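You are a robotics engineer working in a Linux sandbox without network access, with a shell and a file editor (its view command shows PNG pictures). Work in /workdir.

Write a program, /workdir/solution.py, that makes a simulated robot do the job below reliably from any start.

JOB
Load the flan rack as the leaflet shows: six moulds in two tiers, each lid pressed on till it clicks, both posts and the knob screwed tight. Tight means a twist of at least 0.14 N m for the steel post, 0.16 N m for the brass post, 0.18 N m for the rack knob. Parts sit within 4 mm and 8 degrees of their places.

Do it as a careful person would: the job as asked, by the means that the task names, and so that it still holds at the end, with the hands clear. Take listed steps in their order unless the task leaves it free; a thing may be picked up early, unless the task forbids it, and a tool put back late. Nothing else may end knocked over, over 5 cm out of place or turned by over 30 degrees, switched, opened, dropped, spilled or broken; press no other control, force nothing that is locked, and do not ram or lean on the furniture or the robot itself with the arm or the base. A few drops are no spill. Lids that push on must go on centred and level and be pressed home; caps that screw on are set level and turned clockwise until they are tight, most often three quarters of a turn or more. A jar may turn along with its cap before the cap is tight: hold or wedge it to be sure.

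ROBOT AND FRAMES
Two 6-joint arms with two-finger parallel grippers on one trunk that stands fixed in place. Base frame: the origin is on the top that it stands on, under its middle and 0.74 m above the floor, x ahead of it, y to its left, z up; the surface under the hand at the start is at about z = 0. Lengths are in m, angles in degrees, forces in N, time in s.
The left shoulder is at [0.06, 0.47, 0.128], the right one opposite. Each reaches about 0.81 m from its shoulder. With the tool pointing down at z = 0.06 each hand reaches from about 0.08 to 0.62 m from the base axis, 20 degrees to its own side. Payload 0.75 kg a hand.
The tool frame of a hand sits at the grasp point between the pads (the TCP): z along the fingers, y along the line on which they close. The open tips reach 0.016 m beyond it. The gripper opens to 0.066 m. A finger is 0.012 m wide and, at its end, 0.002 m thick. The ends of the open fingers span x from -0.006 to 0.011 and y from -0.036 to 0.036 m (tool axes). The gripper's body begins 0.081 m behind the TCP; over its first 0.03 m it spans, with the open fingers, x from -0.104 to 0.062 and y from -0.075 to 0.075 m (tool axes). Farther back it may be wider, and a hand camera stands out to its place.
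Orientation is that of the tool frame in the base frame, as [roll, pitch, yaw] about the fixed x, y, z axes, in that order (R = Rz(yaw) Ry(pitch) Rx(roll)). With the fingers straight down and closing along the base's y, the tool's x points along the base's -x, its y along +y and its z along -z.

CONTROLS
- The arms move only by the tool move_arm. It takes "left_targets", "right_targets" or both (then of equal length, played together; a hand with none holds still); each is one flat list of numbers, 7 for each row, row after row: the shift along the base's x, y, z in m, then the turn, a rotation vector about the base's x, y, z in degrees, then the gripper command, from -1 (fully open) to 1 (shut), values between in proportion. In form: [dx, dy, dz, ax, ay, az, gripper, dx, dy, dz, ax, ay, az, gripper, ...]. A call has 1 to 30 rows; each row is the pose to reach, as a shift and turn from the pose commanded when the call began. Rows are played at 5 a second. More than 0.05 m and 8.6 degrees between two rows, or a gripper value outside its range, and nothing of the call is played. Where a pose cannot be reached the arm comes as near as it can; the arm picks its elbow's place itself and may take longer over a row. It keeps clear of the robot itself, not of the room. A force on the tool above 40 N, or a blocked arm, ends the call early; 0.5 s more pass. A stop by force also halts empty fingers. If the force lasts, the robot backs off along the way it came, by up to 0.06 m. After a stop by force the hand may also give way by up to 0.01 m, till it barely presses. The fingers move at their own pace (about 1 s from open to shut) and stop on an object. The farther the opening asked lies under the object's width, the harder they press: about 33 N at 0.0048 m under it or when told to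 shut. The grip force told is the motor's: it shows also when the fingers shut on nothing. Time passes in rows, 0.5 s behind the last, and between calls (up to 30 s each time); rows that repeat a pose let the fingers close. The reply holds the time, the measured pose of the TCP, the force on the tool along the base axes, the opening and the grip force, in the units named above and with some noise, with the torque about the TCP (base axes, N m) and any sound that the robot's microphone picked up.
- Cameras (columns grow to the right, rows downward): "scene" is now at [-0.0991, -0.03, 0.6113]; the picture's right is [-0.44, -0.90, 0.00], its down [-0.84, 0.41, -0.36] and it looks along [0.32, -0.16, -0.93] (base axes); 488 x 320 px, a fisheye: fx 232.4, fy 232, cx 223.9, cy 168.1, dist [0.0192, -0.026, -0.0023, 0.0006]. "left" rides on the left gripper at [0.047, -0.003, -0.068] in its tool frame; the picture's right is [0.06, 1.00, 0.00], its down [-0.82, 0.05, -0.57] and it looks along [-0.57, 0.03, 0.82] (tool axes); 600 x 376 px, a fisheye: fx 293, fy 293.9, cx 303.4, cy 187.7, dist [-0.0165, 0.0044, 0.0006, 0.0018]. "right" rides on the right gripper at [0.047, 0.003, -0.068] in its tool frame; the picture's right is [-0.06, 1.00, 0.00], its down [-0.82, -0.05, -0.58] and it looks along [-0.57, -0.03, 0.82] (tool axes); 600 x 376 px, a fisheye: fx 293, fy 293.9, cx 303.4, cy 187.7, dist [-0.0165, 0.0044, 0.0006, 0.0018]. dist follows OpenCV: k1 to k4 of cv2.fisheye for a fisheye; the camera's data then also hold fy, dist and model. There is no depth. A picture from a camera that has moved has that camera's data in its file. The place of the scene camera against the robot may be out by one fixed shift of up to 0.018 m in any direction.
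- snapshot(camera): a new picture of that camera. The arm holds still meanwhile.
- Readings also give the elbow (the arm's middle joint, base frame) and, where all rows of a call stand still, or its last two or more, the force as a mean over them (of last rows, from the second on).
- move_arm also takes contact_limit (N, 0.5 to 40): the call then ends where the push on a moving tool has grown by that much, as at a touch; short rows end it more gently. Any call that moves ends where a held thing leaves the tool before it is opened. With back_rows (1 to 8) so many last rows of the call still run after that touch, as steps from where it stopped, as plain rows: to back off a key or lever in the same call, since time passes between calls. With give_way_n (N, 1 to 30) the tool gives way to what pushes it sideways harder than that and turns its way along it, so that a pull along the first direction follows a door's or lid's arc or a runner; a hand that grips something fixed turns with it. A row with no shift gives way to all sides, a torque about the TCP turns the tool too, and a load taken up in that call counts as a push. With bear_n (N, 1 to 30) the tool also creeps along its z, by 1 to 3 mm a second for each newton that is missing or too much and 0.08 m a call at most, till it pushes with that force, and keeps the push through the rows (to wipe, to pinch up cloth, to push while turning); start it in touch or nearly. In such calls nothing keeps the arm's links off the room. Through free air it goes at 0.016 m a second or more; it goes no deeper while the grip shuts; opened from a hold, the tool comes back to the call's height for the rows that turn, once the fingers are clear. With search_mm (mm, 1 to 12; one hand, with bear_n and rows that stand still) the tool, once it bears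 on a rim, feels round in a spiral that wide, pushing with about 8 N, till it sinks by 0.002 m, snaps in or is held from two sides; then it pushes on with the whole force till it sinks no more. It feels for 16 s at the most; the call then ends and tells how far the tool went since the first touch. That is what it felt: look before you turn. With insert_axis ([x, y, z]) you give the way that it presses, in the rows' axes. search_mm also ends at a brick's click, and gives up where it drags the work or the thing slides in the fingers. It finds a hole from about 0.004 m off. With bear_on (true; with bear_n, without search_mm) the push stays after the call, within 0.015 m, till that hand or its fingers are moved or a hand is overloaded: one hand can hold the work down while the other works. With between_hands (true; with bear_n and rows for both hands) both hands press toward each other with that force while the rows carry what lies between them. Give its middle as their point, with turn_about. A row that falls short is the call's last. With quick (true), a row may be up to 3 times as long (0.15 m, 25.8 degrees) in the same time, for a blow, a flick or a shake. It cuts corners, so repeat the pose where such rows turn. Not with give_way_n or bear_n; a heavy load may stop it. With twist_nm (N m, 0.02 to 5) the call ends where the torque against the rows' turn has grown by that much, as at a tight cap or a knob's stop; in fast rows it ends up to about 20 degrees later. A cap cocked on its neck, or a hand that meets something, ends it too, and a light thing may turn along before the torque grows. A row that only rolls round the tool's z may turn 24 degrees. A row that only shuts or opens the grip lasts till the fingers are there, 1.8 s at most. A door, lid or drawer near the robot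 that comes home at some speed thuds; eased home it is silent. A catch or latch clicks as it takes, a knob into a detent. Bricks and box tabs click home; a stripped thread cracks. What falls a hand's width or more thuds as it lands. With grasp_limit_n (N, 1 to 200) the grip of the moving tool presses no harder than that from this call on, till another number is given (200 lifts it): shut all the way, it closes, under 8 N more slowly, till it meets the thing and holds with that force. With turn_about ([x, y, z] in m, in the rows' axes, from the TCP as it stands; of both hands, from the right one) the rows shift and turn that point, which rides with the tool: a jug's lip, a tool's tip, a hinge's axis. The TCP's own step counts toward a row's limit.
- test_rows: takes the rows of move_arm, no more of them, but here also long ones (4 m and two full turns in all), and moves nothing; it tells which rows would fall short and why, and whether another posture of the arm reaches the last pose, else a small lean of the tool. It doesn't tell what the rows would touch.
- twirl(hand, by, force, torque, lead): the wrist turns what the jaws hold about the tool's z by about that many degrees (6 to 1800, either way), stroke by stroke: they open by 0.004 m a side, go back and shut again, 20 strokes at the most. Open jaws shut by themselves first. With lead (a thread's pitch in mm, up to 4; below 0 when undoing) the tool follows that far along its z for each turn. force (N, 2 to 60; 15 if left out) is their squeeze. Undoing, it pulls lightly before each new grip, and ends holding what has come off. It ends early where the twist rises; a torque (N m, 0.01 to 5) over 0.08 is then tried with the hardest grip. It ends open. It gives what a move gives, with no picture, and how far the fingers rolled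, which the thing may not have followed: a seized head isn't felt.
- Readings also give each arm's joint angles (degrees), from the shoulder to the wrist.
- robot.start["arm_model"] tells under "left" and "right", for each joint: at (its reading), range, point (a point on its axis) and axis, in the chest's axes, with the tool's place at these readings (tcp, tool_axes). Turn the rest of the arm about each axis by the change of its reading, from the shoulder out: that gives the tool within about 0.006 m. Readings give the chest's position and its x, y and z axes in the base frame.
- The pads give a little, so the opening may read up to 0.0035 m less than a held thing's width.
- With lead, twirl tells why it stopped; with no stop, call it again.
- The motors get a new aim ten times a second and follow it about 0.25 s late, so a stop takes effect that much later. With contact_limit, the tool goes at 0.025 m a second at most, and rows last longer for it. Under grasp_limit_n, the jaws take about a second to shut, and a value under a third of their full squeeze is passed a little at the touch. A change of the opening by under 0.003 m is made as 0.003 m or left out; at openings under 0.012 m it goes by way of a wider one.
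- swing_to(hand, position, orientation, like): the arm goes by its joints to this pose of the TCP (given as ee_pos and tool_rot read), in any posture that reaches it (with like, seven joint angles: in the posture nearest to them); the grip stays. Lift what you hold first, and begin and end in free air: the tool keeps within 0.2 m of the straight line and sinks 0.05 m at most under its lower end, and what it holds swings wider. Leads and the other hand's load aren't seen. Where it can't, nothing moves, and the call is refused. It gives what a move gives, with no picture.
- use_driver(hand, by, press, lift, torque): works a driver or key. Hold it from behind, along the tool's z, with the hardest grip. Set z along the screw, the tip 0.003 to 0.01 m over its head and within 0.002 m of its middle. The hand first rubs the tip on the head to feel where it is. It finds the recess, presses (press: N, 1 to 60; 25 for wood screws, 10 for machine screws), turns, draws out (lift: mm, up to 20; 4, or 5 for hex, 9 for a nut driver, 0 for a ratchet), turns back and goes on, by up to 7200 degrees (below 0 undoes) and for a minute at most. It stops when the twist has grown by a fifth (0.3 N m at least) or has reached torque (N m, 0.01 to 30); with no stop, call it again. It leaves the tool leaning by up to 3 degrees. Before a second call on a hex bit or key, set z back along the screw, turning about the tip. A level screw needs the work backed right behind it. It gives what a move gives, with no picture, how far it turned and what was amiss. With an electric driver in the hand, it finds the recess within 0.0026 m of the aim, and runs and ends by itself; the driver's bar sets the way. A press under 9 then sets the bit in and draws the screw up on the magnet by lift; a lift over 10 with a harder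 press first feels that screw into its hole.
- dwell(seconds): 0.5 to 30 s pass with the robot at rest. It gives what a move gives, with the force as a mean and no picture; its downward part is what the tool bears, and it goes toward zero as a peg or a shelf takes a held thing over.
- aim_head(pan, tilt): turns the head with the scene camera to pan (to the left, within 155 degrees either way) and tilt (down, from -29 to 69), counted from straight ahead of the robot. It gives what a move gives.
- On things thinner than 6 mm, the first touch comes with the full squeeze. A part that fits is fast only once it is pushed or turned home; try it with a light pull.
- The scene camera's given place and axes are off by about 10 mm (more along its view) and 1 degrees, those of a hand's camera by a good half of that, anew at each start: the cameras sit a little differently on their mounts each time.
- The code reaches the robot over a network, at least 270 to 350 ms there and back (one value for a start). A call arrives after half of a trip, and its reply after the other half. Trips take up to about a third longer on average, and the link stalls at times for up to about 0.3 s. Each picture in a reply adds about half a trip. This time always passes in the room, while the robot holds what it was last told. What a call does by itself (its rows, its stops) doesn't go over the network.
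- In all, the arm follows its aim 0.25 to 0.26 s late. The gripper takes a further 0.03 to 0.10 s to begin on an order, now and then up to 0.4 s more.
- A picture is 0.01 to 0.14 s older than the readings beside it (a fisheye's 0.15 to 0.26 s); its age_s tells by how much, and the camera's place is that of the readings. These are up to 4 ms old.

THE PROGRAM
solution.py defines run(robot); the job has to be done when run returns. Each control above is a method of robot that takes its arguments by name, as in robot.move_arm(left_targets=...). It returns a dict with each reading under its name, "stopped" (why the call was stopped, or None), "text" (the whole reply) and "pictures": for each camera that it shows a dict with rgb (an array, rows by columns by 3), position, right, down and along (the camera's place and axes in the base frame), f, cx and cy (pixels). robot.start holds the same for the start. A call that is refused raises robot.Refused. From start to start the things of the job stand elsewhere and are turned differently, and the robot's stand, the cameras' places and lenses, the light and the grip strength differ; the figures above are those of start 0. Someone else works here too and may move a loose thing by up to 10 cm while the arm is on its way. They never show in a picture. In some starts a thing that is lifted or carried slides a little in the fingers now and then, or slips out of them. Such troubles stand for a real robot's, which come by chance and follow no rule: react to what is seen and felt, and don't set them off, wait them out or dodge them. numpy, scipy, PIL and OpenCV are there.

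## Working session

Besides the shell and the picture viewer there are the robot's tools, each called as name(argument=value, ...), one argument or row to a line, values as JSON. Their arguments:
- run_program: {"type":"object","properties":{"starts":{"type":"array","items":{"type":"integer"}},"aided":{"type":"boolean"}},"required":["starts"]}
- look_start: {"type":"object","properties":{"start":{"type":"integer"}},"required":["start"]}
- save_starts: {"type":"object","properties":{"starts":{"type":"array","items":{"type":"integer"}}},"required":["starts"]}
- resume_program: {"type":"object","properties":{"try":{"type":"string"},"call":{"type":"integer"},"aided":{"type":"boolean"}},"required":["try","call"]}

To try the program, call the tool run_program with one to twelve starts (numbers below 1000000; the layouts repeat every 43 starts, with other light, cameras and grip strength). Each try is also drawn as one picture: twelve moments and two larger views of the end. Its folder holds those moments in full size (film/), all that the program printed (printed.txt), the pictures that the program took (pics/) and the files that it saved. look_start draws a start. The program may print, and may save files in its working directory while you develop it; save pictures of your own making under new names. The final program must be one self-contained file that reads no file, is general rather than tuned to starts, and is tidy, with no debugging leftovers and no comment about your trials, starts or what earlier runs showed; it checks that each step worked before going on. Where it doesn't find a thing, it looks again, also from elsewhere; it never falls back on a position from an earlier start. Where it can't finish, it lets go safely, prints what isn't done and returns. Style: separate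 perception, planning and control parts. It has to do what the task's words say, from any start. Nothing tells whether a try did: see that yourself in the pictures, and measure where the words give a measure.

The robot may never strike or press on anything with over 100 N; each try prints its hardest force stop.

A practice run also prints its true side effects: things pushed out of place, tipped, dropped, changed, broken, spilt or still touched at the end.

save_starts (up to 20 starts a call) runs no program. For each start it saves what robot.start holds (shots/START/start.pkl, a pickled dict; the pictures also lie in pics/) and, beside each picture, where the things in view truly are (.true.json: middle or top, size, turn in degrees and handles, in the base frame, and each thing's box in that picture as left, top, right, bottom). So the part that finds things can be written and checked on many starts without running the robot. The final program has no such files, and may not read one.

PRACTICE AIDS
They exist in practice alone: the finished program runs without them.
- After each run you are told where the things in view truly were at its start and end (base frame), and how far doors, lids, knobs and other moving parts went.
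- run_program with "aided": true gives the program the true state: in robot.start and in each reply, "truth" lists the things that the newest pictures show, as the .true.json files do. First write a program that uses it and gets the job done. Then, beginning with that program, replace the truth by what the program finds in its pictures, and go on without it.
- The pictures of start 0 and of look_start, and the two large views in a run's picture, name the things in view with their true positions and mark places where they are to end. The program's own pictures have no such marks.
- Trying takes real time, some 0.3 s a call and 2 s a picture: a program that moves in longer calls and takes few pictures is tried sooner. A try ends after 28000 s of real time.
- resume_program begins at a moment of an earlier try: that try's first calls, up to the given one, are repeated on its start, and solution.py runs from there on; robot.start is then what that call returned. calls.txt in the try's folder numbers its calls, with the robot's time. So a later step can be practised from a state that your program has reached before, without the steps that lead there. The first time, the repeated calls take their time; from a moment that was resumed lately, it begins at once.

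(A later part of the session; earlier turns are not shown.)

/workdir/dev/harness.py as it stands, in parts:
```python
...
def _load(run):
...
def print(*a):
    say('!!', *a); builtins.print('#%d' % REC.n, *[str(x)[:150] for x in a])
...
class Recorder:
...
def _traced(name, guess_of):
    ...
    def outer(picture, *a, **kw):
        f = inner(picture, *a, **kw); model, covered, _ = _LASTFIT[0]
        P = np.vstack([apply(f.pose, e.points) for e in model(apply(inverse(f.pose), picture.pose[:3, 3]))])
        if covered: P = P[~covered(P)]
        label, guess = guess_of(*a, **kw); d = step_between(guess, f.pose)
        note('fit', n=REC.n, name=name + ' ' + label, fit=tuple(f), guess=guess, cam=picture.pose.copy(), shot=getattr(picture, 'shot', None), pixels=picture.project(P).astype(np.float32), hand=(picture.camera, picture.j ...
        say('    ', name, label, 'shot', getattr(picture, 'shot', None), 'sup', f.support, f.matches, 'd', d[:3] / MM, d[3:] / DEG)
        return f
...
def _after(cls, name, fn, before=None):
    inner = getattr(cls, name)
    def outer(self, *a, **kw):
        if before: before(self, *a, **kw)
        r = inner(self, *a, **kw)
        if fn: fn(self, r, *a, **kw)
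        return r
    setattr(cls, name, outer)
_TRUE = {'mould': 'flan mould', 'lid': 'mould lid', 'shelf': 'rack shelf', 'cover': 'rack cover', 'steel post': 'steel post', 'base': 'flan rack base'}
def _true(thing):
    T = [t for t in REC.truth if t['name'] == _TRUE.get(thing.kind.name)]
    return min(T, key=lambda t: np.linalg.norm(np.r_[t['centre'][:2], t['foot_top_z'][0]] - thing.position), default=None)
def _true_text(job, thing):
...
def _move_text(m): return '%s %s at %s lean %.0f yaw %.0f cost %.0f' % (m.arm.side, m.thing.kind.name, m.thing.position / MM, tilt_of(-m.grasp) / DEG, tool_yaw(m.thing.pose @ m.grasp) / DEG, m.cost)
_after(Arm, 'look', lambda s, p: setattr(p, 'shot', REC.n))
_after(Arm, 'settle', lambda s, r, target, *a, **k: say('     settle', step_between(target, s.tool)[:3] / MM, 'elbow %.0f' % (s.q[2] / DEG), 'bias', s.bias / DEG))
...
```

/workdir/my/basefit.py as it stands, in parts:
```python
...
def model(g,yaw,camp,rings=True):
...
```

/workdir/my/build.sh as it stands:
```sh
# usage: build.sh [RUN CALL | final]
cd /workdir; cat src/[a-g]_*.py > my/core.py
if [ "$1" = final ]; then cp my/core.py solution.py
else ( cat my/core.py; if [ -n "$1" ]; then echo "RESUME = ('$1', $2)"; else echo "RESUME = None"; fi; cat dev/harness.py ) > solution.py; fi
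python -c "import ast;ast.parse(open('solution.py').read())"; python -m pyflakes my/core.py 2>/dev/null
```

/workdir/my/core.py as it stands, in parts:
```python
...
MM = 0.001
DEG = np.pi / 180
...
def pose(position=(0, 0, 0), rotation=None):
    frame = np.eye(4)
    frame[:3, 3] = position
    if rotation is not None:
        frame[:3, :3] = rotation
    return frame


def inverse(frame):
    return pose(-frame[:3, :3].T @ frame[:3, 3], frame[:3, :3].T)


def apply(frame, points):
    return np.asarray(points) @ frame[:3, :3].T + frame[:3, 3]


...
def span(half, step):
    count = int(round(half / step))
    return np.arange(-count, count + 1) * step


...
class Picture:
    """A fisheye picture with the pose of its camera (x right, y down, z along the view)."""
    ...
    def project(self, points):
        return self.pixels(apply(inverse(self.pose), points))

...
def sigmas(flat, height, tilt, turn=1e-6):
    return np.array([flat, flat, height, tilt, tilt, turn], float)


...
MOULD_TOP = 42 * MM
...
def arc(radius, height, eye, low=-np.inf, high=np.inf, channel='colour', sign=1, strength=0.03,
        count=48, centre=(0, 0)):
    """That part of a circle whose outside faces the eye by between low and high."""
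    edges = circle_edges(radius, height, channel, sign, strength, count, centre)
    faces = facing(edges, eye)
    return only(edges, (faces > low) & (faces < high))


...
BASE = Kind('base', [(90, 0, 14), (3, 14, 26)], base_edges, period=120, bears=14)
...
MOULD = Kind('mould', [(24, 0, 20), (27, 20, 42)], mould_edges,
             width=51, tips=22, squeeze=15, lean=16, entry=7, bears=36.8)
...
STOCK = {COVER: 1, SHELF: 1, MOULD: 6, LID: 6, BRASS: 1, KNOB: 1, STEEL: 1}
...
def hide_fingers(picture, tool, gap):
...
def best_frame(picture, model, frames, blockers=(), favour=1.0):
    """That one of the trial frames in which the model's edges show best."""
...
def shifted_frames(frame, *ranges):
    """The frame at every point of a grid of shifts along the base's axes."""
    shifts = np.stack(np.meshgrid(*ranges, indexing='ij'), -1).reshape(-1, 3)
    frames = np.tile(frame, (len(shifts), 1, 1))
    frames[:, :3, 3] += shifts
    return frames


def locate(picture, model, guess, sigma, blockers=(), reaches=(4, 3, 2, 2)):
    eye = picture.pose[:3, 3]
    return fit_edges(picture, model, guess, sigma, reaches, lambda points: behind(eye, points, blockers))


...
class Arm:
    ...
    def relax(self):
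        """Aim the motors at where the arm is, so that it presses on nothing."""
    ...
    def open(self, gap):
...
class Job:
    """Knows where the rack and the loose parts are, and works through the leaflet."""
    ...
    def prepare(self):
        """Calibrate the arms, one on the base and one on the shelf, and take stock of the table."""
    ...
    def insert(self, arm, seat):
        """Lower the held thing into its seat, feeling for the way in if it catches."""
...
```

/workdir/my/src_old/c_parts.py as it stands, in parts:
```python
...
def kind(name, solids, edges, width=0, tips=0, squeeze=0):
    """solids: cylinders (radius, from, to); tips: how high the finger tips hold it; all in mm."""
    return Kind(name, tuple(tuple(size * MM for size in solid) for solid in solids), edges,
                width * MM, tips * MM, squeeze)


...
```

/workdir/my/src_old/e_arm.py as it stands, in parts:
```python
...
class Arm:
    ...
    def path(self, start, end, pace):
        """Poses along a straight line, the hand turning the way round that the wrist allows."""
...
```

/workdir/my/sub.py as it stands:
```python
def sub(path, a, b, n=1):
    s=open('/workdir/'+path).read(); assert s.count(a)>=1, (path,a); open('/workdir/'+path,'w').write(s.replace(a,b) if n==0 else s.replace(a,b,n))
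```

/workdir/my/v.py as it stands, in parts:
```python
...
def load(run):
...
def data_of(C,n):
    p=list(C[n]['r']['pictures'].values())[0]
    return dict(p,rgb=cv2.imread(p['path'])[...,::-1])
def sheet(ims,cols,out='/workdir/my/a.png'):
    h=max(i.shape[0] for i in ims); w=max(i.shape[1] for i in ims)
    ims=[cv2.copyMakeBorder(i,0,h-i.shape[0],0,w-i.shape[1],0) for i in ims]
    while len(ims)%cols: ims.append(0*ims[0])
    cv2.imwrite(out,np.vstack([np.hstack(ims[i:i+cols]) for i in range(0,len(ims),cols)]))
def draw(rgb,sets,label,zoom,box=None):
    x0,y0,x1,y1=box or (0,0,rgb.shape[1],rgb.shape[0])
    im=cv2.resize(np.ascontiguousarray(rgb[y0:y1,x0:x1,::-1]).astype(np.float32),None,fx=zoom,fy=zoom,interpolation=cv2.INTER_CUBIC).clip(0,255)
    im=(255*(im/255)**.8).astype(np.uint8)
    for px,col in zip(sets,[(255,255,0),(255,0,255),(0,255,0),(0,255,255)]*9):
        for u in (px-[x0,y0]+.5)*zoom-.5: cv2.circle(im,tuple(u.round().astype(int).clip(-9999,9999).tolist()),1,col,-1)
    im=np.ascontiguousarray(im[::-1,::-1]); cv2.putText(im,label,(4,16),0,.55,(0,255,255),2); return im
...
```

```bash
cd /workdir && grep -h "placed" runs/010_*/trace.txt | cut -c1-120 | awk '{print $1,$6,$7,$8,$9,$10,$13,$14,$15,$16,$17,$18}' | head -50; cat > my/z.py <<'E'
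"""z.py RUNPREFIX items name-filter [cols zoom half]: crops round the fitted things; item suffix b = bare"""
import sys; sys.path.insert(0,'/workdir/my')
from v import *
a=sys.argv; ims=[]; zoom=float(a[5]) if len(a)>5 else 3; half=int(a[6]) if len(a)>6 else 75; logs={}
for item in a[2].split(','):
    run,n=a[1]+item.split(':')[0],item.split(':')[1]; bare=n.endswith('b'); n=int(n.rstrip('b'))
    if run not in logs: logs[run]=load(run)
    L,C=logs[run]; F=[l for l in L if l['kind']=='fit' and l['shot']==n and a[3] in l['name']]
    px=F[0]['pixels']; c=((px.min(0)+px.max(0))/2).astype(int); c=np.clip(c,half,[600-half,376-half])
    ims.append(draw(data_of(C,n)['rgb'],[] if bare else [px],item+' %.2f'%F[0]['fit'][1],zoom,(c[0]-half,c[1]-half,c[0]+half,c[1]+half)))
sheet(ims,int(a[4]) if len(a)>4 else 4)
E
grep -h "sight mould" runs/010_start3/trace.txt | head -12 | cut -c1-100;  grep -h "sight mould" runs/010_start7/trace.txt | head -12 | cut -c1-100; python my/z.py 010_start 0:92b,0:92,5:139b,5:139,5:75b,5:75,5:107b,5:107 mould 4 2.6 85
```

```text
#148 z 14.0 tilt 0 yaw 56.3 ang 0.3 dyaw 187.0 base
#172 z 14.0 tilt 0 yaw 56.1 ang 1.3 dyaw 11.0 base
#191 z 14.0 tilt 0 yaw 56.1 ang -0.1 dyaw 70.0 base
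#273 z 51.0 tilt 0 yaw 56.0 ang 0.2 dyaw -80.1 base
#296 z 51.0 tilt 0 yaw 56.1 ang 0.3 dyaw -56.1 base
#320 z 51.0 tilt 0 yaw 55.3 ang -0.4 dyaw 108.0 base
#470 z 82.0 tilt 0 yaw 1.0 ang -9.0 dyaw 0.0 base
#674 -109.] z 85.0 tilt 0 r 55.5 ang 0.0 dyaw -2.0
#701 z 85.0 tilt 0 yaw 56.1 ang -0.1 dyaw 131.1 base
#742 -102.] z 85.0 tilt 0 r 55.5 ang -0.4 dyaw 186.1
#888 -103.] z 122.0 tilt 0 r 55.9 ang 7.4 dyaw 126.1
#909 z 122.0 tilt 0 yaw 57.1 ang 7.0 dyaw -173.0 base
#929 -107.] z 122.0 tilt 0 r 55.2 ang 5.7 dyaw 198.1
#77 z 14.0 tilt 0 yaw 57.1 ang -0.1 dyaw -111.0 base
#119 -121.] z 14.0 tilt 0 r 56.1 ang 0.1 dyaw -131.0
#146 z 14.0 tilt 0 yaw 56.8 ang -1.4 dyaw -147.0 base
#351 z 51.0 tilt 0 yaw 55.8 ang -0.4 dyaw 74.0 base
#439 -120.] z 51.0 tilt 0 r 56.0 ang -1.0 dyaw -75.0
#75 z 14.0 tilt 0 yaw 55.8 ang -0.6 dyaw -9.0 base
#117 -117.] z 14.0 tilt 0 r 56.4 ang -0.5 dyaw -53.0
#139 z 14.0 tilt 0 yaw 56.0 ang -0.0 dyaw -31.0 base
#78 z 14.0 tilt 0 yaw 55.5 ang 0.0 dyaw 51.0 base
#100 z 14.0 tilt 0 yaw 56.0 ang 0.0 dyaw 68.0 base
#124 z 14.0 tilt 0 yaw 56.6 ang 0.0 dyaw 68.0 base
#210 z 51.0 tilt 0 yaw 55.5 ang 0.0 dyaw 169.0 base
#234 z 51.0 tilt 0 yaw 56.0 ang 0.0 dyaw 118.0 base
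#260 z 51.0 tilt 0 yaw 55.8 ang 0.6 dyaw 109.0 base
#420 z 82.0 tilt 0 yaw 1.4 ang -17.0 dyaw -2.0 base
#56      sight mould shot 56 sup 0.68 81 d [ 0.8  2.5 -0.8] [ 0.5 -0.1  0. ]
#58      sight mould shot 58 sup 0.71 84 d [-0.  -0.2  0.2] [ 0.5 -0.3  0. ]
#77      sight mould shot 77 sup 0.64 69 d [ 0.3  2.3 -2.4] [ 0.6  0.8  0. ]
#80      sight mould shot 80 sup 0.67 73 d [-0.2  0.4  0.1] [-0.2 -0.2  0. ]
#82      sight mould shot 82 sup 0.56 62 d [-0.1 -0.3 -0. ] [-0.2 -0.1 -0. ]
#99      sight mould shot 99 sup 0.37 40 d [ 3.3 -1.3 -3.1] [ 0.  -0.2 -0. ]
#101      sight mould shot 101 sup 0.53 58 d [-2.   0.6  4.1] [-0.2  0.2 -0. ]
#119      sight mould shot 119 sup 0.56 60 d [ 1.8  0.3  0.5] [ 0.6 -2.9 -0. ]
#122      sight mould shot 122 sup 0.57 62 d [ 0.7 -1.2  0.1] [-0.2  0.1  0. ]
#124      sight mould shot 124 sup 0.45 50 d [ 1.6 -0.6 -1.1] [ 0.3  0.1 -0. ]
#146      sight mould shot 146 sup 0.55 59 d [-1.2 -0.5  0.4] [ 1.4  0.4  0. ]
#56      sight mould shot 56 sup 0.60 69 d [ 0.8  2.1 -0.6] [ 0.3 -0.1  0. ]
#58      sight mould shot 58 sup 0.58 64 d [ 0.2 -0.  -0.3] [-0.1  0.  -0. ]
#78      sight mould shot 78 sup 0.52 56 d [-0.8  2.9 -3.8] [ 1.9  0.1 -0. ]
#81      sight mould shot 81 sup 0.49 53 d [ 0.9 -1.5 -0.2] [ 0.1  0.3 -0. ]
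#83      sight mould shot 83 sup 0.64 70 d [-1.   0.9  1.4] [-0.1 -0.5  0. ]
#100      sight mould shot 100 sup 0.61 66 d [-0.8  0.8 -0.2] [-0.9 -0.1 -0. ]
#102      sight mould shot 102 sup 0.62 67 d [-1.1 -0.9 -1.4] [ 0.1  0.2  0. ]
#104      sight mould shot 104 sup 0.63 70 d [-1.3  1.6  2.6] [-0.2 -0.1  0. ]
#124      sight mould shot 124 sup 0.75 81 d [ 0.1  1.1  2. ] [-1.2 -0.3  0. ]
```

View /workdir/my/a.png

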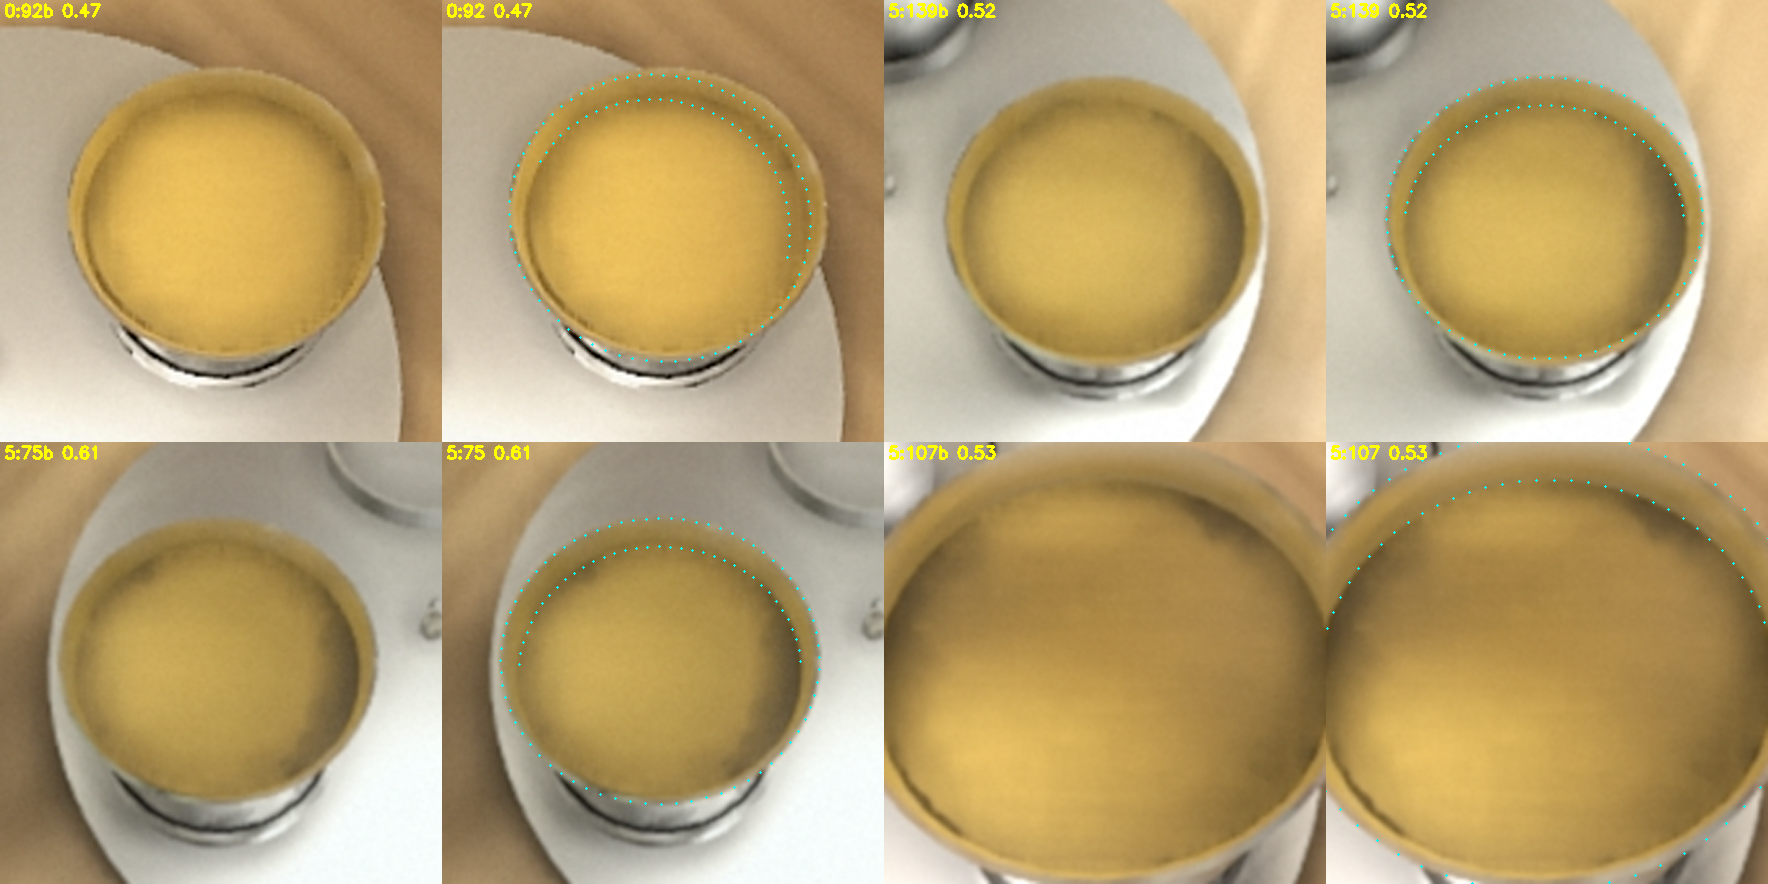

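```bash
cd /workdir && python - <<'E'
import sys; sys.path.insert(0,'my')
from sub import sub
sub('dev/harness.py',"hand=(picture.camera, picture.joints, picture.gap))","hand=(picture.camera, picture.joints, picture.gap), tool=getattr(picture, 'tool', None), blockers=[x for x in list(a) + list(kw.values()) if isinstance(x, list)], parts=[(t.kind.name, t.pose.copy()) for t in JOB[0].rack.parts])")
sub('dev/harness.py',"_after(Arm, 'look', lambda s, p: setattr(p, 'shot', REC.n))","JOB = []\n_after(Job, 'work', None, JOB.append)\n_after(Arm, 'look', lambda s, p: (setattr(p, 'shot', REC.n), setattr(p, 'tool', s.tool)))")
E
cat > my/mounts.py <<'E'
import sys,pickle; sys.path.insert(0,'/workdir/my'); sys.path.insert(0,'/workdir')
import solution as S
out={}
for run in sys.argv[1:]:
    L=S._load(run); S.REC=S.Recorder(None,[l for l in L if l['kind']=='call'],L[0]['r']); job=S.Job(S.REC)
    for a in job.arms: a.relax()
    job.note_stock=lambda p:None
    job.prepare(); out[run]={a.side:a.mount for a in job.arms}; print(run,[a.offsets/S.DEG for a in job.arms])
pickle.dump(out,open('/workdir/my/mounts.pkl','wb'))
E
sh my/build.sh; python my/mounts.py 010_start0 010_start3 010_start5 010_start7
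cat > my/bench.py <<'E'
import sys,pickle,os; sys.path.insert(0,'/workdir/my')
from v import *
import core
from core import *
np.set_printoptions(precision=1,suppress=True,linewidth=200,sign=' ')
MOUNTS=pickle.load(open('/workdir/my/mounts.pkl','rb'))
KINDS={k.name:k for k in list(STOCK)+[BASE]}
_logs={}
def log(run):
    if run not in _logs: _logs[run]=load(run)
    return _logs[run]
def picture(run,l):
    p=Picture(data_of(log(run)[1],l['shot']),*l['hand']); p.pose=l['cam']
    p.tool=l['tool'] if l.get('tool') is not None else p.pose@inverse(MOUNTS[run][l['hand'][0]])
    hide_fingers(p,p.tool,p.gap); return p
def fits(run,name): return [l for l in log(run)[0] if l['kind']=='fit' and l['name']==name]
def truth(run,n,name,near):
    T=[t for t in log(run)[1][n]['r'].get('truth',[]) if t['name']==name]
    return min(T,key=lambda t:np.linalg.norm(np.r_[t['centre'][:2],t['foot_top_z'][0]]-near),default=None)
def pixels(p,model,T): return p.project(np.vstack([apply(T,e.points) for e in model(apply(inverse(T),p.pose[:3,3]))]))
def crop(p,px,label,zoom=2.6,half=85):
    c=np.clip(((px.min(0)+px.max(0))/2).astype(int),half,[600-half,376-half])
    return draw(p.rgb,[px],label,zoom,(c[0]-half,c[1]-half,c[0]+half,c[1]+half))
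RUNS=['010_start0','010_start3','010_start5','010_start7']
E
cat > my/b1.py <<'E'
from bench import *
for R in (25.4,25.8,26.2):
  MOULD.edges=lambda eye:[arc(R*MM,MOULD_TOP,eye,channel='yellow',sign=-1,strength=0.04,count=72)]
  print('R',R)
  for run in RUNS:
    o=[]
    for l in fits(run,'sight mould'):
        p=picture(run,l); g=l['guess']
        f=locate(p,MOULD.edges,best_frame(p,MOULD.edges,shifted_frames(g,span(6*MM,MM),span(6*MM,MM),span(4.5*MM,1.5*MM))),sigmas(3*MM,3*MM,.4*DEG))
        t=truth(run,l['shot'],'flan mould',f.pose[:3,3])
        rack=t['foot_top_z'][0]>.01
        o.append('%d%s %.2f %s'%(l['shot'],l['hand'][0][0]+'*'*rack,f.support,((f.pose[:3,3]-(g[:3,3] if rack else np.r_[t['centre'][:2],t['foot_top_z'][0]]))/MM)))
    print(run,' | '.join(o if R==25.8 else [x for x in o if '*' in x]))
E
cd my; python b1.py
```

```text
010_start0 [array([-0.2, -0.1,  0.3,  1.1, -0. , -1.1]), array([ 0.9, -0. ,  0.1, -2. , -1.2,  1.8])]
010_start3 [array([-1.4, -0.1,  0.1,  2.7, -0.1,  1.5]), array([-0.6,  0.4, -0.6,  1.1, -0.1, -0.3])]
010_start5 [array([ 0.3, -0.2,  0.4, -2. ,  0.4, -1.4]), array([-0.4,  0.5, -0.6,  1.6,  0.2, -1.2])]
010_start7 [array([-0.2, -0.1,  0. ,  3.1, -1.2,  1.6]), array([-0. ,  0.3, -0.5, -2.3,  2.8, -3.4])]
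R 25.4
010_start0 92r* 0.69 [-2.9 -1.8  5.2] | 124r* 0.76 [-4.2 -2.8 10.2] | 126r* 0.25 [-2.7  1.1  5.8] | 148r* 0.74 [-2.1 -1.6  5. ] | 172l* 0.76 [-3.1  1.8  5.8] | 191l* 0.57 [-0.8  2.4  4.5] | 674r* 0.78 [-3.   0.7  5.2] | 701l* 0.67 [-3.4  2.5  5. ] | 742r* 0.60 [-1.9 -2.4  6.8]
010_start3 77r* 0.56 [-2.2 -1.9  3.3] | 119r* 0.82 [-1.7 -2.2  5.7] | 146l* 0.69 [-2.6  1.4  5.2]
010_start5 75l* 0.86 [-1.8  2.4  5.4] | 117r* 0.76 [-1.7 -1.1  5.6] | 139l* 0.76 [-0.7  3.7  5.6]
010_start7 78r* 0.67 [-2.2 -3.   4.8] | 100l* 0.72 [-1.9  3.3  4.7] | 124l* 0.79 [-1.   4.   6.3]
R 25.8
010_start0 55l 0.78 [-2.9 -1.2  4. ] | 57l 0.81 [-2.9 -1.9  3.6] | 72r 0.81 [ 1.7 -3.6  0.4] | 74r 0.62 [ 1.4 -3.8  0.5] | 92r* 0.67 [-2.3 -1.4  3.4] | 124r* 0.78 [-3.5 -2.4  8.5] | 126r* 0.28 [-2.4 -0.9  6.2] | 148r* 0.72 [-1.4 -1.1  3.4] | 151l 0.62 [-3.4 -1.6  4.2] | 153l 0.81 [-3.1 -2.   4.1] | 172l* 0.76 [-2.6  1.3  3.9] | 174l 0.68 [-3.7 -0.7  4.4] | 176l 0.65 [-4.  -1.4  3.6] | 191l* 0.60 [-0.1  2.   3.7] | 636l 0.82 [-3.5 -2.   3.9] | 638l 0.67 [-3.5 -1.7  3.9] | 657r 0.67 [ 1.5 -3.6  0.7] | 659r 0.65 [ 1.8 -3.6  1.3] | 674r* 0.65 [-2.4  0.7  3.8] | 677l 0.79 [-3.7 -1.3  3.7] | 679l 0.75 [-3.7 -1.7  3.4] | 701l* 0.67 [-2.6  1.7  3.1] | 703l 0.76 [-3.7 -1.9  3.4] | 705l 0.67 [-3.6 -2.3  2.5] | 724r 0.86 [ 0.7 -4.1 -0.1] | 726r 0.65 [ 1.  -4.3  0.7] | 742r* 0.67 [-1.3 -1.8  5.2]
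010_start3 56r 0.76 [ 3.4 -1.   2.7] | 58r 0.67 [ 3.5 -0.4  2.1] | 77r* 0.56 [-1.3 -0.8  1.7] | 80l 0.83 [ 0.2  1.   2.1] | 82l 0.78 [ 0.3  0.7  1.7] | 99r 0.61 [ 3.   0.3  2.5] | 101r 0.72 [ 2.6  0.4  2.8] | 119r* 0.76 [-1.1 -1.5  3.8] | 122l 0.56 [ 1.8  2.3  0.8] | 124l 0.60 [ 2.3  2.5  0.1] | 146l* 0.71 [-2.2  0.5  3.3]
010_start5 55l 0.79 [-3.   3.6  2.5] | 57l 0.65 [-2.9  3.3  1.8] | 75l* 0.85 [-1.4  1.7  3.7] | 77l 0.72 [-2.2  3.7  3. ] | 79l 0.78 [-2.5  3.3  2.2] | 94r 0.67 [-1.   2.6  1.8] | 96r 0.78 [-0.8  2.7  2. ] | 117r* 0.75 [-1.3 -0.5  3.8] | 120l 0.76 [-3.6  3.1  2.3] | 122l 0.72 [-3.3  3.   1.7] | 139l* 0.72 [-0.5  3.   3.8]
010_start7 56r 0.76 [-0.6 -4.5  1.9] | 58r 0.56 [-0.5 -4.1  1.7] | 78r* 0.64 [-1.7 -2.   3. ] | 81l 0.81 [-2.7 -6.5  2.6] | 83l 0.61 [-2.9 -6.5  2.3] | 100l* 0.76 [-1.5  2.5  3. ] | 102l 0.72 [-2.6 -4.6  2.7] | 104l 0.60 [-2.6 -5.   2.4] | 124l* 0.71 [-0.7  3.2  4.7]
R 26.2
010_start0 92r* 0.71 [-1.7 -0.8  1.7] | 124r* 0.79 [-2.9 -2.   6.9] | 126r* 0.18 [-2.  -0.5  5. ] | 148r* 0.75 [-0.8 -0.6  1.5] | 172l* 0.69 [-2.1  0.7  2.1] | 191l* 0.53 [-0.1  1.7  2.8] | 674r* 0.72 [-1.6  0.6  2. ] | 701l* 0.65 [-2.1  1.   1.8] | 742r* 0.61 [-0.6 -1.2  3.5]
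010_start3 77r* 0.58 [-0.3  0.3 -0. ] | 119r* 0.78 [-0.5 -0.9  2. ] | 146l* 0.69 [-1.7 -0.2  1.6]
010_start5 75l* 0.89 [-0.9  1.   2. ] | 117r* 0.79 [-1.   0.1  2.1] | 139l* 0.74 [-0.2  2.3  2.1]
010_start7 78r* 0.61 [-1.2 -1.2  1.3] | 100l* 0.72 [-1.1  1.8  1.2] | 124l* 0.75 [-0.4  2.4  3.1]
```

```bash
cd /workdir && sed -n '/put on a steel/,/put on a mould/p' runs/010_start0/trace.txt | awk '/ roll /{printf "%s%s/%s ", (r?"":"      "), $3,$5; r=1; next} {if(r)print ""; r=0; print}' | cut -c1-230 | grep -v "stock\|sight_rack rack shot [0-9]* sup 0.[0-4]"
```

```text
#320 === t 641 cpu 50 put on a steel post 11
#320   choose left steel post at [ 312.  166.    6.] lean 0 yaw -50 cost 0 spot [ 148.   52.] seat [332.8 -64.3  13.8]
#323      sight steel post shot 323 sup 0.83 88 d [ 1.9  1.3 -1.4] [-0.1  0.4  0. ]
#325      sight steel post shot 325 sup 0.84 92 d [ 0.3  0.   0. ] [ 0.1  0.3 -0. ]
#326      settle [-0.  -0.6  0.4] elbow 99 bias [-0.  -0.1 -0.2  0.   0.6  0.1]
#327      settle [-0.9  0.2  1.4] elbow 103 bias [-0.1 -0.   0.   0.  -0.   0.1]
#329      shut gap 18.10 N 33.10
#330   took left steel post at [ 310.2  165.3    4.7] lean 0 yaw -50 cost 0 true [ 312.  168.] z 26.0 tilt 1 yaw -90.0
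#332      sight_held steel post shot 332 sup 0.78 56 d [ 0.2 -1.8  0.9] [-0.1  0.1 -0. ]
#337   choose right steel post at [ 148.   52.    0.] lean 0 yaw 80 cost 49 spot None seat [332.8 -64.3  13.8]
#340      sight steel post shot 340 sup 0.74 81 d [ 1.2  0.6 -3.3] [-0.3  0.1 -0. ]
#342      sight steel post shot 342 sup 0.80 89 d [-0.1 -0.4  1. ] [-0.4 -0.1 -0. ]
#343      settle [ 0.2 -0.3  0.3] elbow 56 bias [ 0.  -0.3 -0.   0.1  0.  -0.2]
#346      settle [ 0.  -1.5 -0.6] elbow 62 bias [ 0.   0.2 -0.2  0.   0.3  0.1]
#348      shut gap 18.00 N 32.90
#349   took right steel post at [153.2  52.2  -2.4] lean 0 yaw 80 cost 49 true [ 151.   55.] z 17.0 tilt 0 yaw -120.0
#351      sight_held steel post shot 351 sup 0.66 50 d [-0.1 -0.1  0.2] [-0.4  0.5 -0. ]
#351      sight_rack rack shot 351 sup 0.67 126 d [ 0.1  0.7 -0.1] [ 0.4 -0.2 -0.1]
#352      settle [ 0.6  0.3 -0.3] elbow 75 bias [ 0.1  0.1  0.1 -0.  -0.4 -0. ]
#353   inserted [ 1.2  0.1  3.4] []
#354 === t 718 cpu 52 tighten the steel post 11
      -107/-0.08 -107/-0.11 -107/-0.13 
#361      sight steel post shot 361 sup 0.75 84 d [-0.1 -1.  -3.1] [-0.3  0.1 -0. ]
#364      settle [-0.2  0.2 -0.2] elbow 76 bias [-0.  -0.  -0.  -0.1  0.   0. ]
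#366      shut gap 18.00 N 33.30
#366    regrip h 2.38 N 30 true [331. -63.] z 18.0 tilt 0 yaw 52.0 r 0.0 ang 20.0 dyaw -179.1 base [331. -63.] -170.0 | plate true [331. -63.] z 0.0 tilt 0 yaw -170.0 r 0.0 ang 20.0 dyaw 0.0 base [331. -63.] -170.0
      54/0.13 54/0.12 54/0.09 54/0.10 54/0.10 53/0.15 -108/-0.10 -108/-0.08 -108/-0.09 
#379      sight steel post shot 379 sup 0.69 77 d [ 0.2 -0.8 -0.8] [-0.2 -0.2 -0. ]
#383      settle [ 0.6 -0.5  0.1] elbow 76 bias [-0.  -0.   0.2  0.  -0.1  0. ]
#385      shut gap 18.00 N 33.60
#385    regrip h 1.58 N 30 true [331. -63.] z 17.0 tilt 0 yaw 90.0 r 0.0 ang 20.0 dyaw -141.1 base [331. -63.] -170.0 | plate true [331. -63.] z 0.0 tilt 0 yaw -170.0 r 0.0 ang 20.0 dyaw 0.0 base [331. -63.] -170.0
      54/0.09 54/0.11 54/0.11 54/0.12 54/0.11 53/0.11 -108/-0.08 -108/-0.10 -108/-0.09 
#398      sight steel post shot 398 sup 0.77 86 d [ 0.4 -0.8 -0.7] [-0.1  0.  -0. ]
#398      settle [-0.4 -0.1 -0.2] elbow 77 bias [ 0.1 -0.1 -0.3  0.   0.2  0.1]
#400      shut gap 18.00 N 33.10
#400    regrip h 0.92 N 30 true [331. -63.] z 16.0 tilt 0 yaw 128.0 r 0.0 ang 20.0 dyaw -103.1 base [331. -63.] -170.0 | plate true [331. -63.] z 0.0 tilt 0 yaw -170.0 r 0.0 ang 20.0 dyaw 0.0 base [331. -63.] -170.0
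      54/0.11 54/0.10 54/0.09 54/0.10 54/0.10 53/0.10 -108/-0.07 -108/-0.08 -108/-0.06 
#413      sight steel post shot 413 sup 0.68 76 d [ 0.1 -1.  -0.8] [-0.2  0.  -0. ]
#417      settle [ 1.8  0.6 -0.3] elbow 76 bias [-0.1  0.1  0.  -0.  -0.3  0.1]
#419      shut gap 18.10 N 33.10
#419    regrip h 0.08 N 30 true [331. -63.] z 15.0 tilt 0 yaw 166.0 r 0.0 ang 20.0 dyaw -65.1 base [331. -63.] -170.0 | plate true [331. -63.] z 0.0 tilt 0 yaw -170.0 r 0.0 ang 20.0 dyaw 0.0 base [331. -63.] -170.0
      54/0.09 54/0.13 54/0.13 54/0.13 54/0.10 54/0.30 -107/-0.09 -107/-0.12 -107/-0.10 
#432      sight steel post shot 432 sup 0.69 74 d [ 0.  -1.2 -1.2] [-0.4  0.1 -0. ]
#436      settle [-0.8 -0.5 -2.6] elbow 77 bias [-0.  -0.  -0.1  0.   0.4  0.1]
#438      shut gap 18.10 N 32.50
#438    regrip h -1.08 N 30 true [331. -63.] z 14.0 tilt 0 yaw -154.0 r 0.0 ang 20.0 dyaw 16.0 base [331. -63.] -170.0 | plate true [331. -63.] z 0.0 tilt 0 yaw -170.0 r 0.0 ang 20.0 dyaw 0.0 base [331. -63.] -170.0
      54/0.36 54/0.39 54/0.38 54/0.36 
#445 === t 855 cpu 52 put on a shelf 10
#445   choose left shelf at [ 408.  278.    6.] lean 12 yaw 10 cost 54 spot None seat [332.5 -64.2  81.7]
#448      sight_rack rack shot 448 sup 0.57 210 d [-5.2 -2.8  2.4] [-0.5  0.6 -0.5]
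#450      sight shelf shot 450 sup 0.80 254 d [10.1 -0.5  0.6] [-0.2 -0.1  0. ]
#452      sight shelf shot 452 sup 0.75 148 d [ 0.1 -0.3  0.1] [-0.  -0.1  0.1]
#453      settle [ 0.8 -0.1 -0.4] elbow 114 bias [ 0.  -0.1  0.3 -0.2 -0.3 -0.3]
#454      settle [-0.5  0.2 -1. ] elbow 115 bias [ 0.  -0.1  0.1 -0.2 -0.1 -0.3]
#456      shut gap 21.20 N 33.80
#457   took left shelf at [ 404.3  279.2    6.7] lean 12 yaw 10 cost 55 true [ 405.  283.] z 24.0 tilt 0 yaw -90.0
#459      sight_held shelf shot 459 sup 0.61 95 d [ 0.  -0.8 -0.1] [-0.5 -0.1 -0.4]
#464      settle [ 0.5  0.2 -0.2] elbow 34 bias [-0.  -0.4  0.2  0.1 -0.6  0.3]
#465   inserted [ 0.4 -0.9  0.3] []
#470      sight shelf shot 470 sup 0.84 251 d [ 0.5  1.4  0. ] [-0.1 -0.1  0.2]
#470   placed true [331. -63.] z 82.0 tilt 0 yaw -171.0 r 1.0 ang -9.0 dyaw 0.0 base [331. -64.] -171.0
#470 === t 909 cpu 55 put on a brass post 9
#470   choose right brass post at [ 312. -308.    6.] lean 0 yaw 30 cost 0 spot None seat [328.3 -66.3  98.1]
#473      sight brass post shot 473 sup 0.77 83 d [ 4.8 -1.5 -6.1] [-0.4 -0.1 -0. ]
#475      sight brass post shot 475 sup 0.82 90 d [-1.1  0.4  4.2] [ 0.2  0.1 -0. ]
#478      settle [-0.7  0.1 -1.1] elbow 121 bias [ 0.1  0.  -0.   0.1  0.1 -0.1]
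#479      settle [-0.6 -0.2 -0.7] elbow 126 bias [ 0.1 -0.1 -0.1  0.1  0.   0. ]
#481      shut gap 18.00 N 32.80
#482   took right brass post at [ 314.7 -308.1    4.1] lean 0 yaw 30 cost 0 
#484      sight_held brass post shot 484 sup 0.72 50 d [ 0.1  0.7  0.3] [ 0.1  0.4 -0. ]
#484      sight_rack rack shot 484 sup 0.77 146 d [ 4.8  2.7 -1.9] [ 0.3 -0.2 -0.5]
#489      settle [-0.7  0.4 -0.5] elbow 65 bias [-0.1  0.1 -0.3  0.1  0.   0.1]
#490   inserted [ 0.5 -0.2  2. ] []
#491 === t 954 cpu 56 tighten the brass post 9
      -101/-0.06 -101/-0.08 -101/-0.05 
#498      sight brass post shot 498 sup 0.81 91 d [-0.7 -1.1 -3.6] [-0.  -0.2 -0. ]
#502      settle [-0.8  0.4 -0.4] elbow 67 bias [ 0.1  0.   0.   0.1  0.   0.1]
#504      shut gap 18.00 N 32.90
#504    regrip h 1.44 N 30  | plate true [331. -63.] z 82.0 tilt 0 yaw -171.0 r 1.0 ang -9.0 dyaw 0.0 base [331. -64.] -171.0
      54/0.10 54/0.10 54/0.08 54/0.09 54/0.09 53/0.12 -108/-0.09 -108/-0.10 -108/-0.08 
#517      sight brass post shot 517 sup 0.72 82 d [-0.3 -1.5 -0.9] [-0.  -0.3 -0. ]
#521      settle [-0.1 -1.6  1.5] elbow 67 bias [-0.  -0.2 -0.1 -0.1  0.3 -0. ]
#523      shut gap 18.00 N 33.80
#523    regrip h 0.57 N 30  | plate true [331. -63.] z 82.0 tilt 0 yaw -171.0 r 1.0 ang -9.0 dyaw 0.0 base [331. -64.] -171.0
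      54/0.09 54/0.14 54/0.08 54/0.09 54/0.07 53/0.11 -108/-0.10 -108/-0.07 -108/-0.07 
#536      sight brass post shot 536 sup 0.73 83 d [-0.7 -2.1 -1.2] [-0.  -0.3 -0. ]
#538      settle [-0.1 -0.4 -0.1] elbow 68 bias [ 0.   0.1 -0.3  0.1  0.1  0. ]
#540      shut gap 18.00 N 33.00
#540    regrip h -0.62 N 30  | plate true [331. -63.] z 82.0 tilt 0 yaw -171.0 r 1.0 ang -10.0 dyaw -1.0 base [331. -64.] -170.0
      54/0.15 54/0.11 54/0.14 54/0.10 54/0.07 53/0.11 -108/-0.04 -108/-0.06 -108/-0.06 
#553      sight brass post shot 553 sup 0.80 90 d [-0.7 -1.6 -1. ] [ 0.  -0.5 -0. ]
#557      settle [-0.1  0.8  2.4] elbow 67 bias [ 0.   0.1  0.   0.1 -0.1  0.1]
#559      shut gap 18.00 N 33.30
#559    regrip h -1.61 N 30  | plate true [330. -63.] z 82.0 tilt 0 yaw -170.0 r 1.0 ang -10.0 dyaw 0.0 base [330. -64.] -170.0
      54/0.07 54/0.11 54/0.08 54/0.10 54/0.08 54/0.36 -108/-0.09 -108/-0.07 -108/-0.10 
#572      sight brass post shot 572 sup 0.77 88 d [-0.8 -1.7 -0.5] [-0.1 -0.3  0. ]
#576      settle [-0.7  0.3  1.1] elbow 68 bias [ 0.1 -0.  -0.2  0.1 -0.   0. ]
#578      shut gap 17.90 N 33.40
#578    regrip h -2.14 N 30  | plate true [330. -63.] z 82.0 tilt 0 yaw -171.0 r 1.0 ang -10.0 dyaw -1.0 base [330. -64.] -170.0
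      54/0.36 54/0.25 
#581      > move_arm stopped in row 3 (right hand): the held thing left the tool; the commanded pose is now the measured one
#581 !! Trouble: the right arm was stopped: stopped in row 3 (right hand): the held thing left the tool; the commanded pose is now the measured one.
#614      sight_rack rack shot 612 sup 0.79 267 d [ 10.6 -13.4  -0.7] [  0.3  -0.4 -13.1]
#614 === t 1149 cpu 63 tighten the brass post 9
      -53/-0.08 -53/-0.10 -53/-0.07 
#622      sight brass post shot 622 sup 0.72 81 d [-0.6 -1.4 -7. ] [-0.2  0.1 -0. ]
#624      settle [ 0.2  0.4 -0.5] elbow 70 bias [-0.  -0.2  0.4 -0.  -0.1  0.2]
#626      shut gap 18.00 N 33.50
#626    regrip h -1.99 N 30  | plate true [341. -77.] z 82.0 tilt 0 yaw 176.0 r 1.0 ang 4.0 dyaw 0.0 base [341. -78.] 176.0
      54/0.29 54/0.34 54/0.32 54/0.32 
#633 === t 1188 cpu 64 put on a mould 8
```

```bash
cd /workdir && cat > my/t.sh <<'E'
# t.sh RUN FROM TO : trace between two calls, rolls folded
awk -v a=$2 -v b=$3 '{n=substr($1,2)+0} n>=a&&n<=b' /workdir/runs/$1/trace.txt | awk '/ roll /{printf "%s%s/%s ", (r?"":"      "), $3,$5; r=1; next} {if(r)print ""; r=0; print}' | sed 's/  */ /g; s/\[ /[/g' | cut -c1-${4:-200}
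E
sh my/t.sh 010_start7 400 452
```

```text
#403 settle [0.6 -0.2 0.5] elbow 111 bias [0.1 -0.1 0.1 -0.2 -0. 0.1]
#404 settle [-0.6 0.5 -0.3] elbow 112 bias [0.1 -0.1 0.1 0. -0.1 0.1]
#406 shut gap 21.60 N 29.10
#407 took left shelf at [407.1 274. 6.5] lean 8 yaw -1 cost 30 true [406. 282.] z 25.0 tilt 1 yaw -90.0
#409 sight_held shelf shot 409 sup 0.66 118 d [-0.2 0. -0.3] [-0.3 -0.2 0.2]
#414 settle [0.9 2. 0.9] elbow 41 bias [0.1 -0.4 -0.1 -0.1 -0.3 0.1]
#415 inserted [0.5 0.1 1.2] []
#420 sight shelf shot 420 sup 0.89 264 d [0.3 -0.4 0.3] [-0.5 0. -0.5]
#420 placed true [248. -68.] z 82.0 tilt 0 yaw -180.0 r 1.4 ang -17.0 dyaw -2.0 base [247. -67.] -178.0
#420 === t 774 cpu 43 put on a brass post 9
#420 choose right brass post at [304. -314. 6.] lean 0 yaw 30 cost 0 spot None seat [243.3 -73.4 96.7]
#423 sight brass post shot 423 sup 0.72 76 d [2. -4.6 -3.9] [-0. 0.1 -0. ]
#425 sight brass post shot 425 sup 0.72 79 d [0.4 0.2 0.9] [0.1 0.4 -0. ]
#430 settle [0.6 -0.1 1. ] elbow 123 bias [-0. -0.1 0.2 0.2 0. -0.3]
#432 settle [-0.8 0.5 -0.9] elbow 128 bias [-0. 0.1 -0.3 -0.1 0.2 -0.1]
#434 shut gap 18.00 N 28.90
#435 took right brass post at [307.5 -311.4 3. ] lean 0 yaw 30 cost 0 
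#437 sight_held brass post shot 437 sup 0.42 37 d [4.8 6. -7.8] [19.6 -9.4 0.2]
#437 sight_rack rack shot 437 sup 0.79 122 d [1.4 1. 0.5] [-0.5 -0.1 -0.4]
#440 settle [0.3 -0.1 0.4] elbow 48 bias [-0. 0.2 -0.5 0.1 0.3 -0.3]
#441 inserted [0.4 1.1 4.1] []
#442 === t 819 cpu 43 tighten the brass post 9
 -101/-0.12 -101/-0.05 -101/-0.05 
#449 sight brass post shot 449 sup 0.24 27 d [1.7 0.3 -1.9] [-0.5 0.1 -0. ]
#449 !! Trouble: the brass post is not on its stud.
```

```bash
cd /workdir && python my/v.py 010_start 7:437,7:449,0:572,0:944 2 1.5; python - <<'E'
import sys; sys.path.insert(0,'my')
from v import *
L,C=load('010_start7')
for n in range(432,446):
    r=C[n]['r']; print(n,C[n]['name'],r.get('right_ee_pos'),r.get('right_tool_rot'),r.get('right_finger_gap'),r.get('right_contact_force'),[(t['centre'],t['tilt']) for t in r['truth'] if 'brass' in t['name']])
E
grep -h sight_held runs/010_*/trace.txt | sed 's/  */ /g' | awk '{print}' | cut -c1-100 | grep -v " lid " | head -50
```

```text
432 move_arm [0.3091, -0.3016, 0.0538] [177.7, 2.0, -154.7] 0.037 [-4.9, -2.5, -0.4] []
433 move_arm [0.3096, -0.3012, 0.0538] [177.7, 2.1, -155.0] 0.037 [3.7, 1.3, -0.7] []
434 move_arm [0.3096, -0.3016, 0.0538] [177.8, 2.0, -154.9] 0.018 [0.8, 1.2, -0.1] []
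435 move_arm [0.3097, -0.3012, 0.0778] [177.7, 2.1, -154.7] 0.018 [0.0, 0.0, -5.8] []
436 move_arm [0.2378, -0.0639, 0.1661] [177.2, 2.0, -113.3] 0.018 [-2.3, -4.2, -1.7] []
437 snapshot None None None None []
438 move_arm [0.2457, -0.0495, 0.1636] [176.6, -19.9, -113.6] 0.018 [-6.2, -13.4, -4.1] []
439 move_arm [0.2457, -0.0486, 0.1657] [176.5, -19.6, -112.9] 0.018 [-5.7, -12.5, -5.2] []
440 move_arm [0.2459, -0.0477, 0.1663] [176.5, -19.6, -112.9] 0.018 [-5.9, -13.6, -5.0] []
441 move_arm [0.246, -0.0465, 0.156] [176.2, -19.5, -112.2] 0.018 [4.2, 10.9, 1.1] []
442 move_arm [0.2487, -0.0765, 0.1654] [178.0, -25.2, 102.0] 0.018 [5.7, 6.5, -1.1] []
443 move_arm [0.249, -0.0769, 0.1652] [177.9, -25.1, 102.1] 0.018 [0.9, 1.8, -1.9] []
444 move_arm [0.2483, -0.0775, 0.165] [178.1, -25.0, 102.1] 0.029 [-0.9, -1.3, -3.1] []
445 move_arm [0.2409, -0.0603, 0.1549] [-179.8, -3.6, 102.4] 0.029 [-3.5, -8.5, -2.7] []
#64 sight_held mould shot 64 sup 0.82 63 d [-0.2 0. -1. ] [-1.6 -0.3 -0. ]
#81 sight_held mould shot 81 sup 0.80 61 d [-0.2 0. 0.6] [ 0.8 -0.8 0. ]
#138 sight_held mould shot 138 sup 0.81 54 d [-1.5 -1.7 10.4] [ 0.3 -0.1 -0. ]
#161 sight_held mould shot 161 sup 0.79 59 d [ 0.2 -0.6 5.2] [-1.1 -0.5 0. ]
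#183 sight_held mould shot 183 sup 0.82 69 d [ 0.1 -1. 0.6] [-0.5 -0.2 -0. ]
#332 sight_held steel post shot 332 sup 0.78 56 d [ 0.2 -1.8 0.9] [-0.1 0.1 -0. ]
#351 sight_held steel post shot 351 sup 0.66 50 d [-0.1 -0.1 0.2] [-0.4 0.5 -0. ]
#459 sight_held shelf shot 459 sup 0.61 95 d [ 0. -0.8 -0.1] [-0.5 -0.1 -0.4]
#484 sight_held brass post shot 484 sup 0.72 50 d [ 0.1 0.7 0.3] [ 0.1 0.4 -0. ]
#649 sight_held mould shot 649 sup 0.72 56 d [-0. -1.6 -1.9] [ 0.3 0.8 0. ]
#666 sight_held mould shot 666 sup 0.75 57 d [ 0.8 0.6 -0.9] [ 1.2 -0.9 -0. ]
#690 sight_held mould shot 690 sup 0.63 54 d [ 1.1 -2.1 -1.6] [-0.4 0. 0. ]
#716 sight_held mould shot 716 sup 0.72 58 d [ 0.2 -0.8 -0.1] [-1. -0.5 -0. ]
#734 sight_held mould shot 734 sup 0.61 48 d [ 0.7 0.6 -2.2] [-0.7 -0.2 0. ]
#944 sight_held cover shot 944 sup 0.65 82 d [-0.4 -0. -0.3] [ 0.3 0.2 -0.1]
#70 sight_held mould shot 70 sup 0.51 48 d [ 0.5 1.1 -4. ] [-0.2 0.5 0. ]
#91 sight_held mould shot 91 sup 0.76 60 d [ 0.3 -1.1 -1.5] [ 0.4 0.1 0. ]
#108 sight_held mould shot 108 sup 0.54 42 d [-0.4 0.9 -0.3] [ 1.4 1.5 0. ]
#135 sight_held mould shot 135 sup 0.79 62 d [-0.1 -0.5 -0.6] [-0.1 0.5 -0. ]
#64 sight_held mould shot 64 sup 0.75 57 d [ 0.7 -1.6 -1.2] [ 0.2 0.1 0. ]
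#86 sight_held mould shot 86 sup 0.74 56 d [ 0.2 -1.6 -1.6] [ 0.4 -0. 0. ]
#107 sight_held mould shot 107 sup 0.53 43 d [ 0.3 0.6 -0.5] [ 1.5 -0.6 -0. ]
#130 sight_held mould shot 130 sup 0.69 54 d [ 0.4 -1.4 -1. ] [ 0.1 -0.4 -0. ]
#70 sight_held mould shot 70 sup 0.69 59 d [-0.4 -0.6 -2.5] [-0.3 -0.5 -0. ]
#92 sight_held mould shot 92 sup 0.75 58 d [ 0.5 -1.5 -1.4] [ 0.1 -0.4 -0. ]
#113 sight_held mould shot 113 sup 0.78 66 d [ 0. -1.4 -1.9] [ 0.2 0.3 0. ]
#272 sight_held steel post shot 272 sup 0.72 55 d [ 0.4 -0.8 0.6] [ 0.4 -0.3 -0. ]
#294 sight_held steel post shot 294 sup 0.65 43 d [ 1. 0.2 -0.8] [-0.7 0.1 0. ]
#409 sight_held shelf shot 409 sup 0.66 118 d [-0.2 0. -0.3] [-0.3 -0.2 0.2]
#437 sight_held brass post shot 437 sup 0.42 37 d [ 4.8 6. -7.8] [19.6 -9.4 0.2]
```

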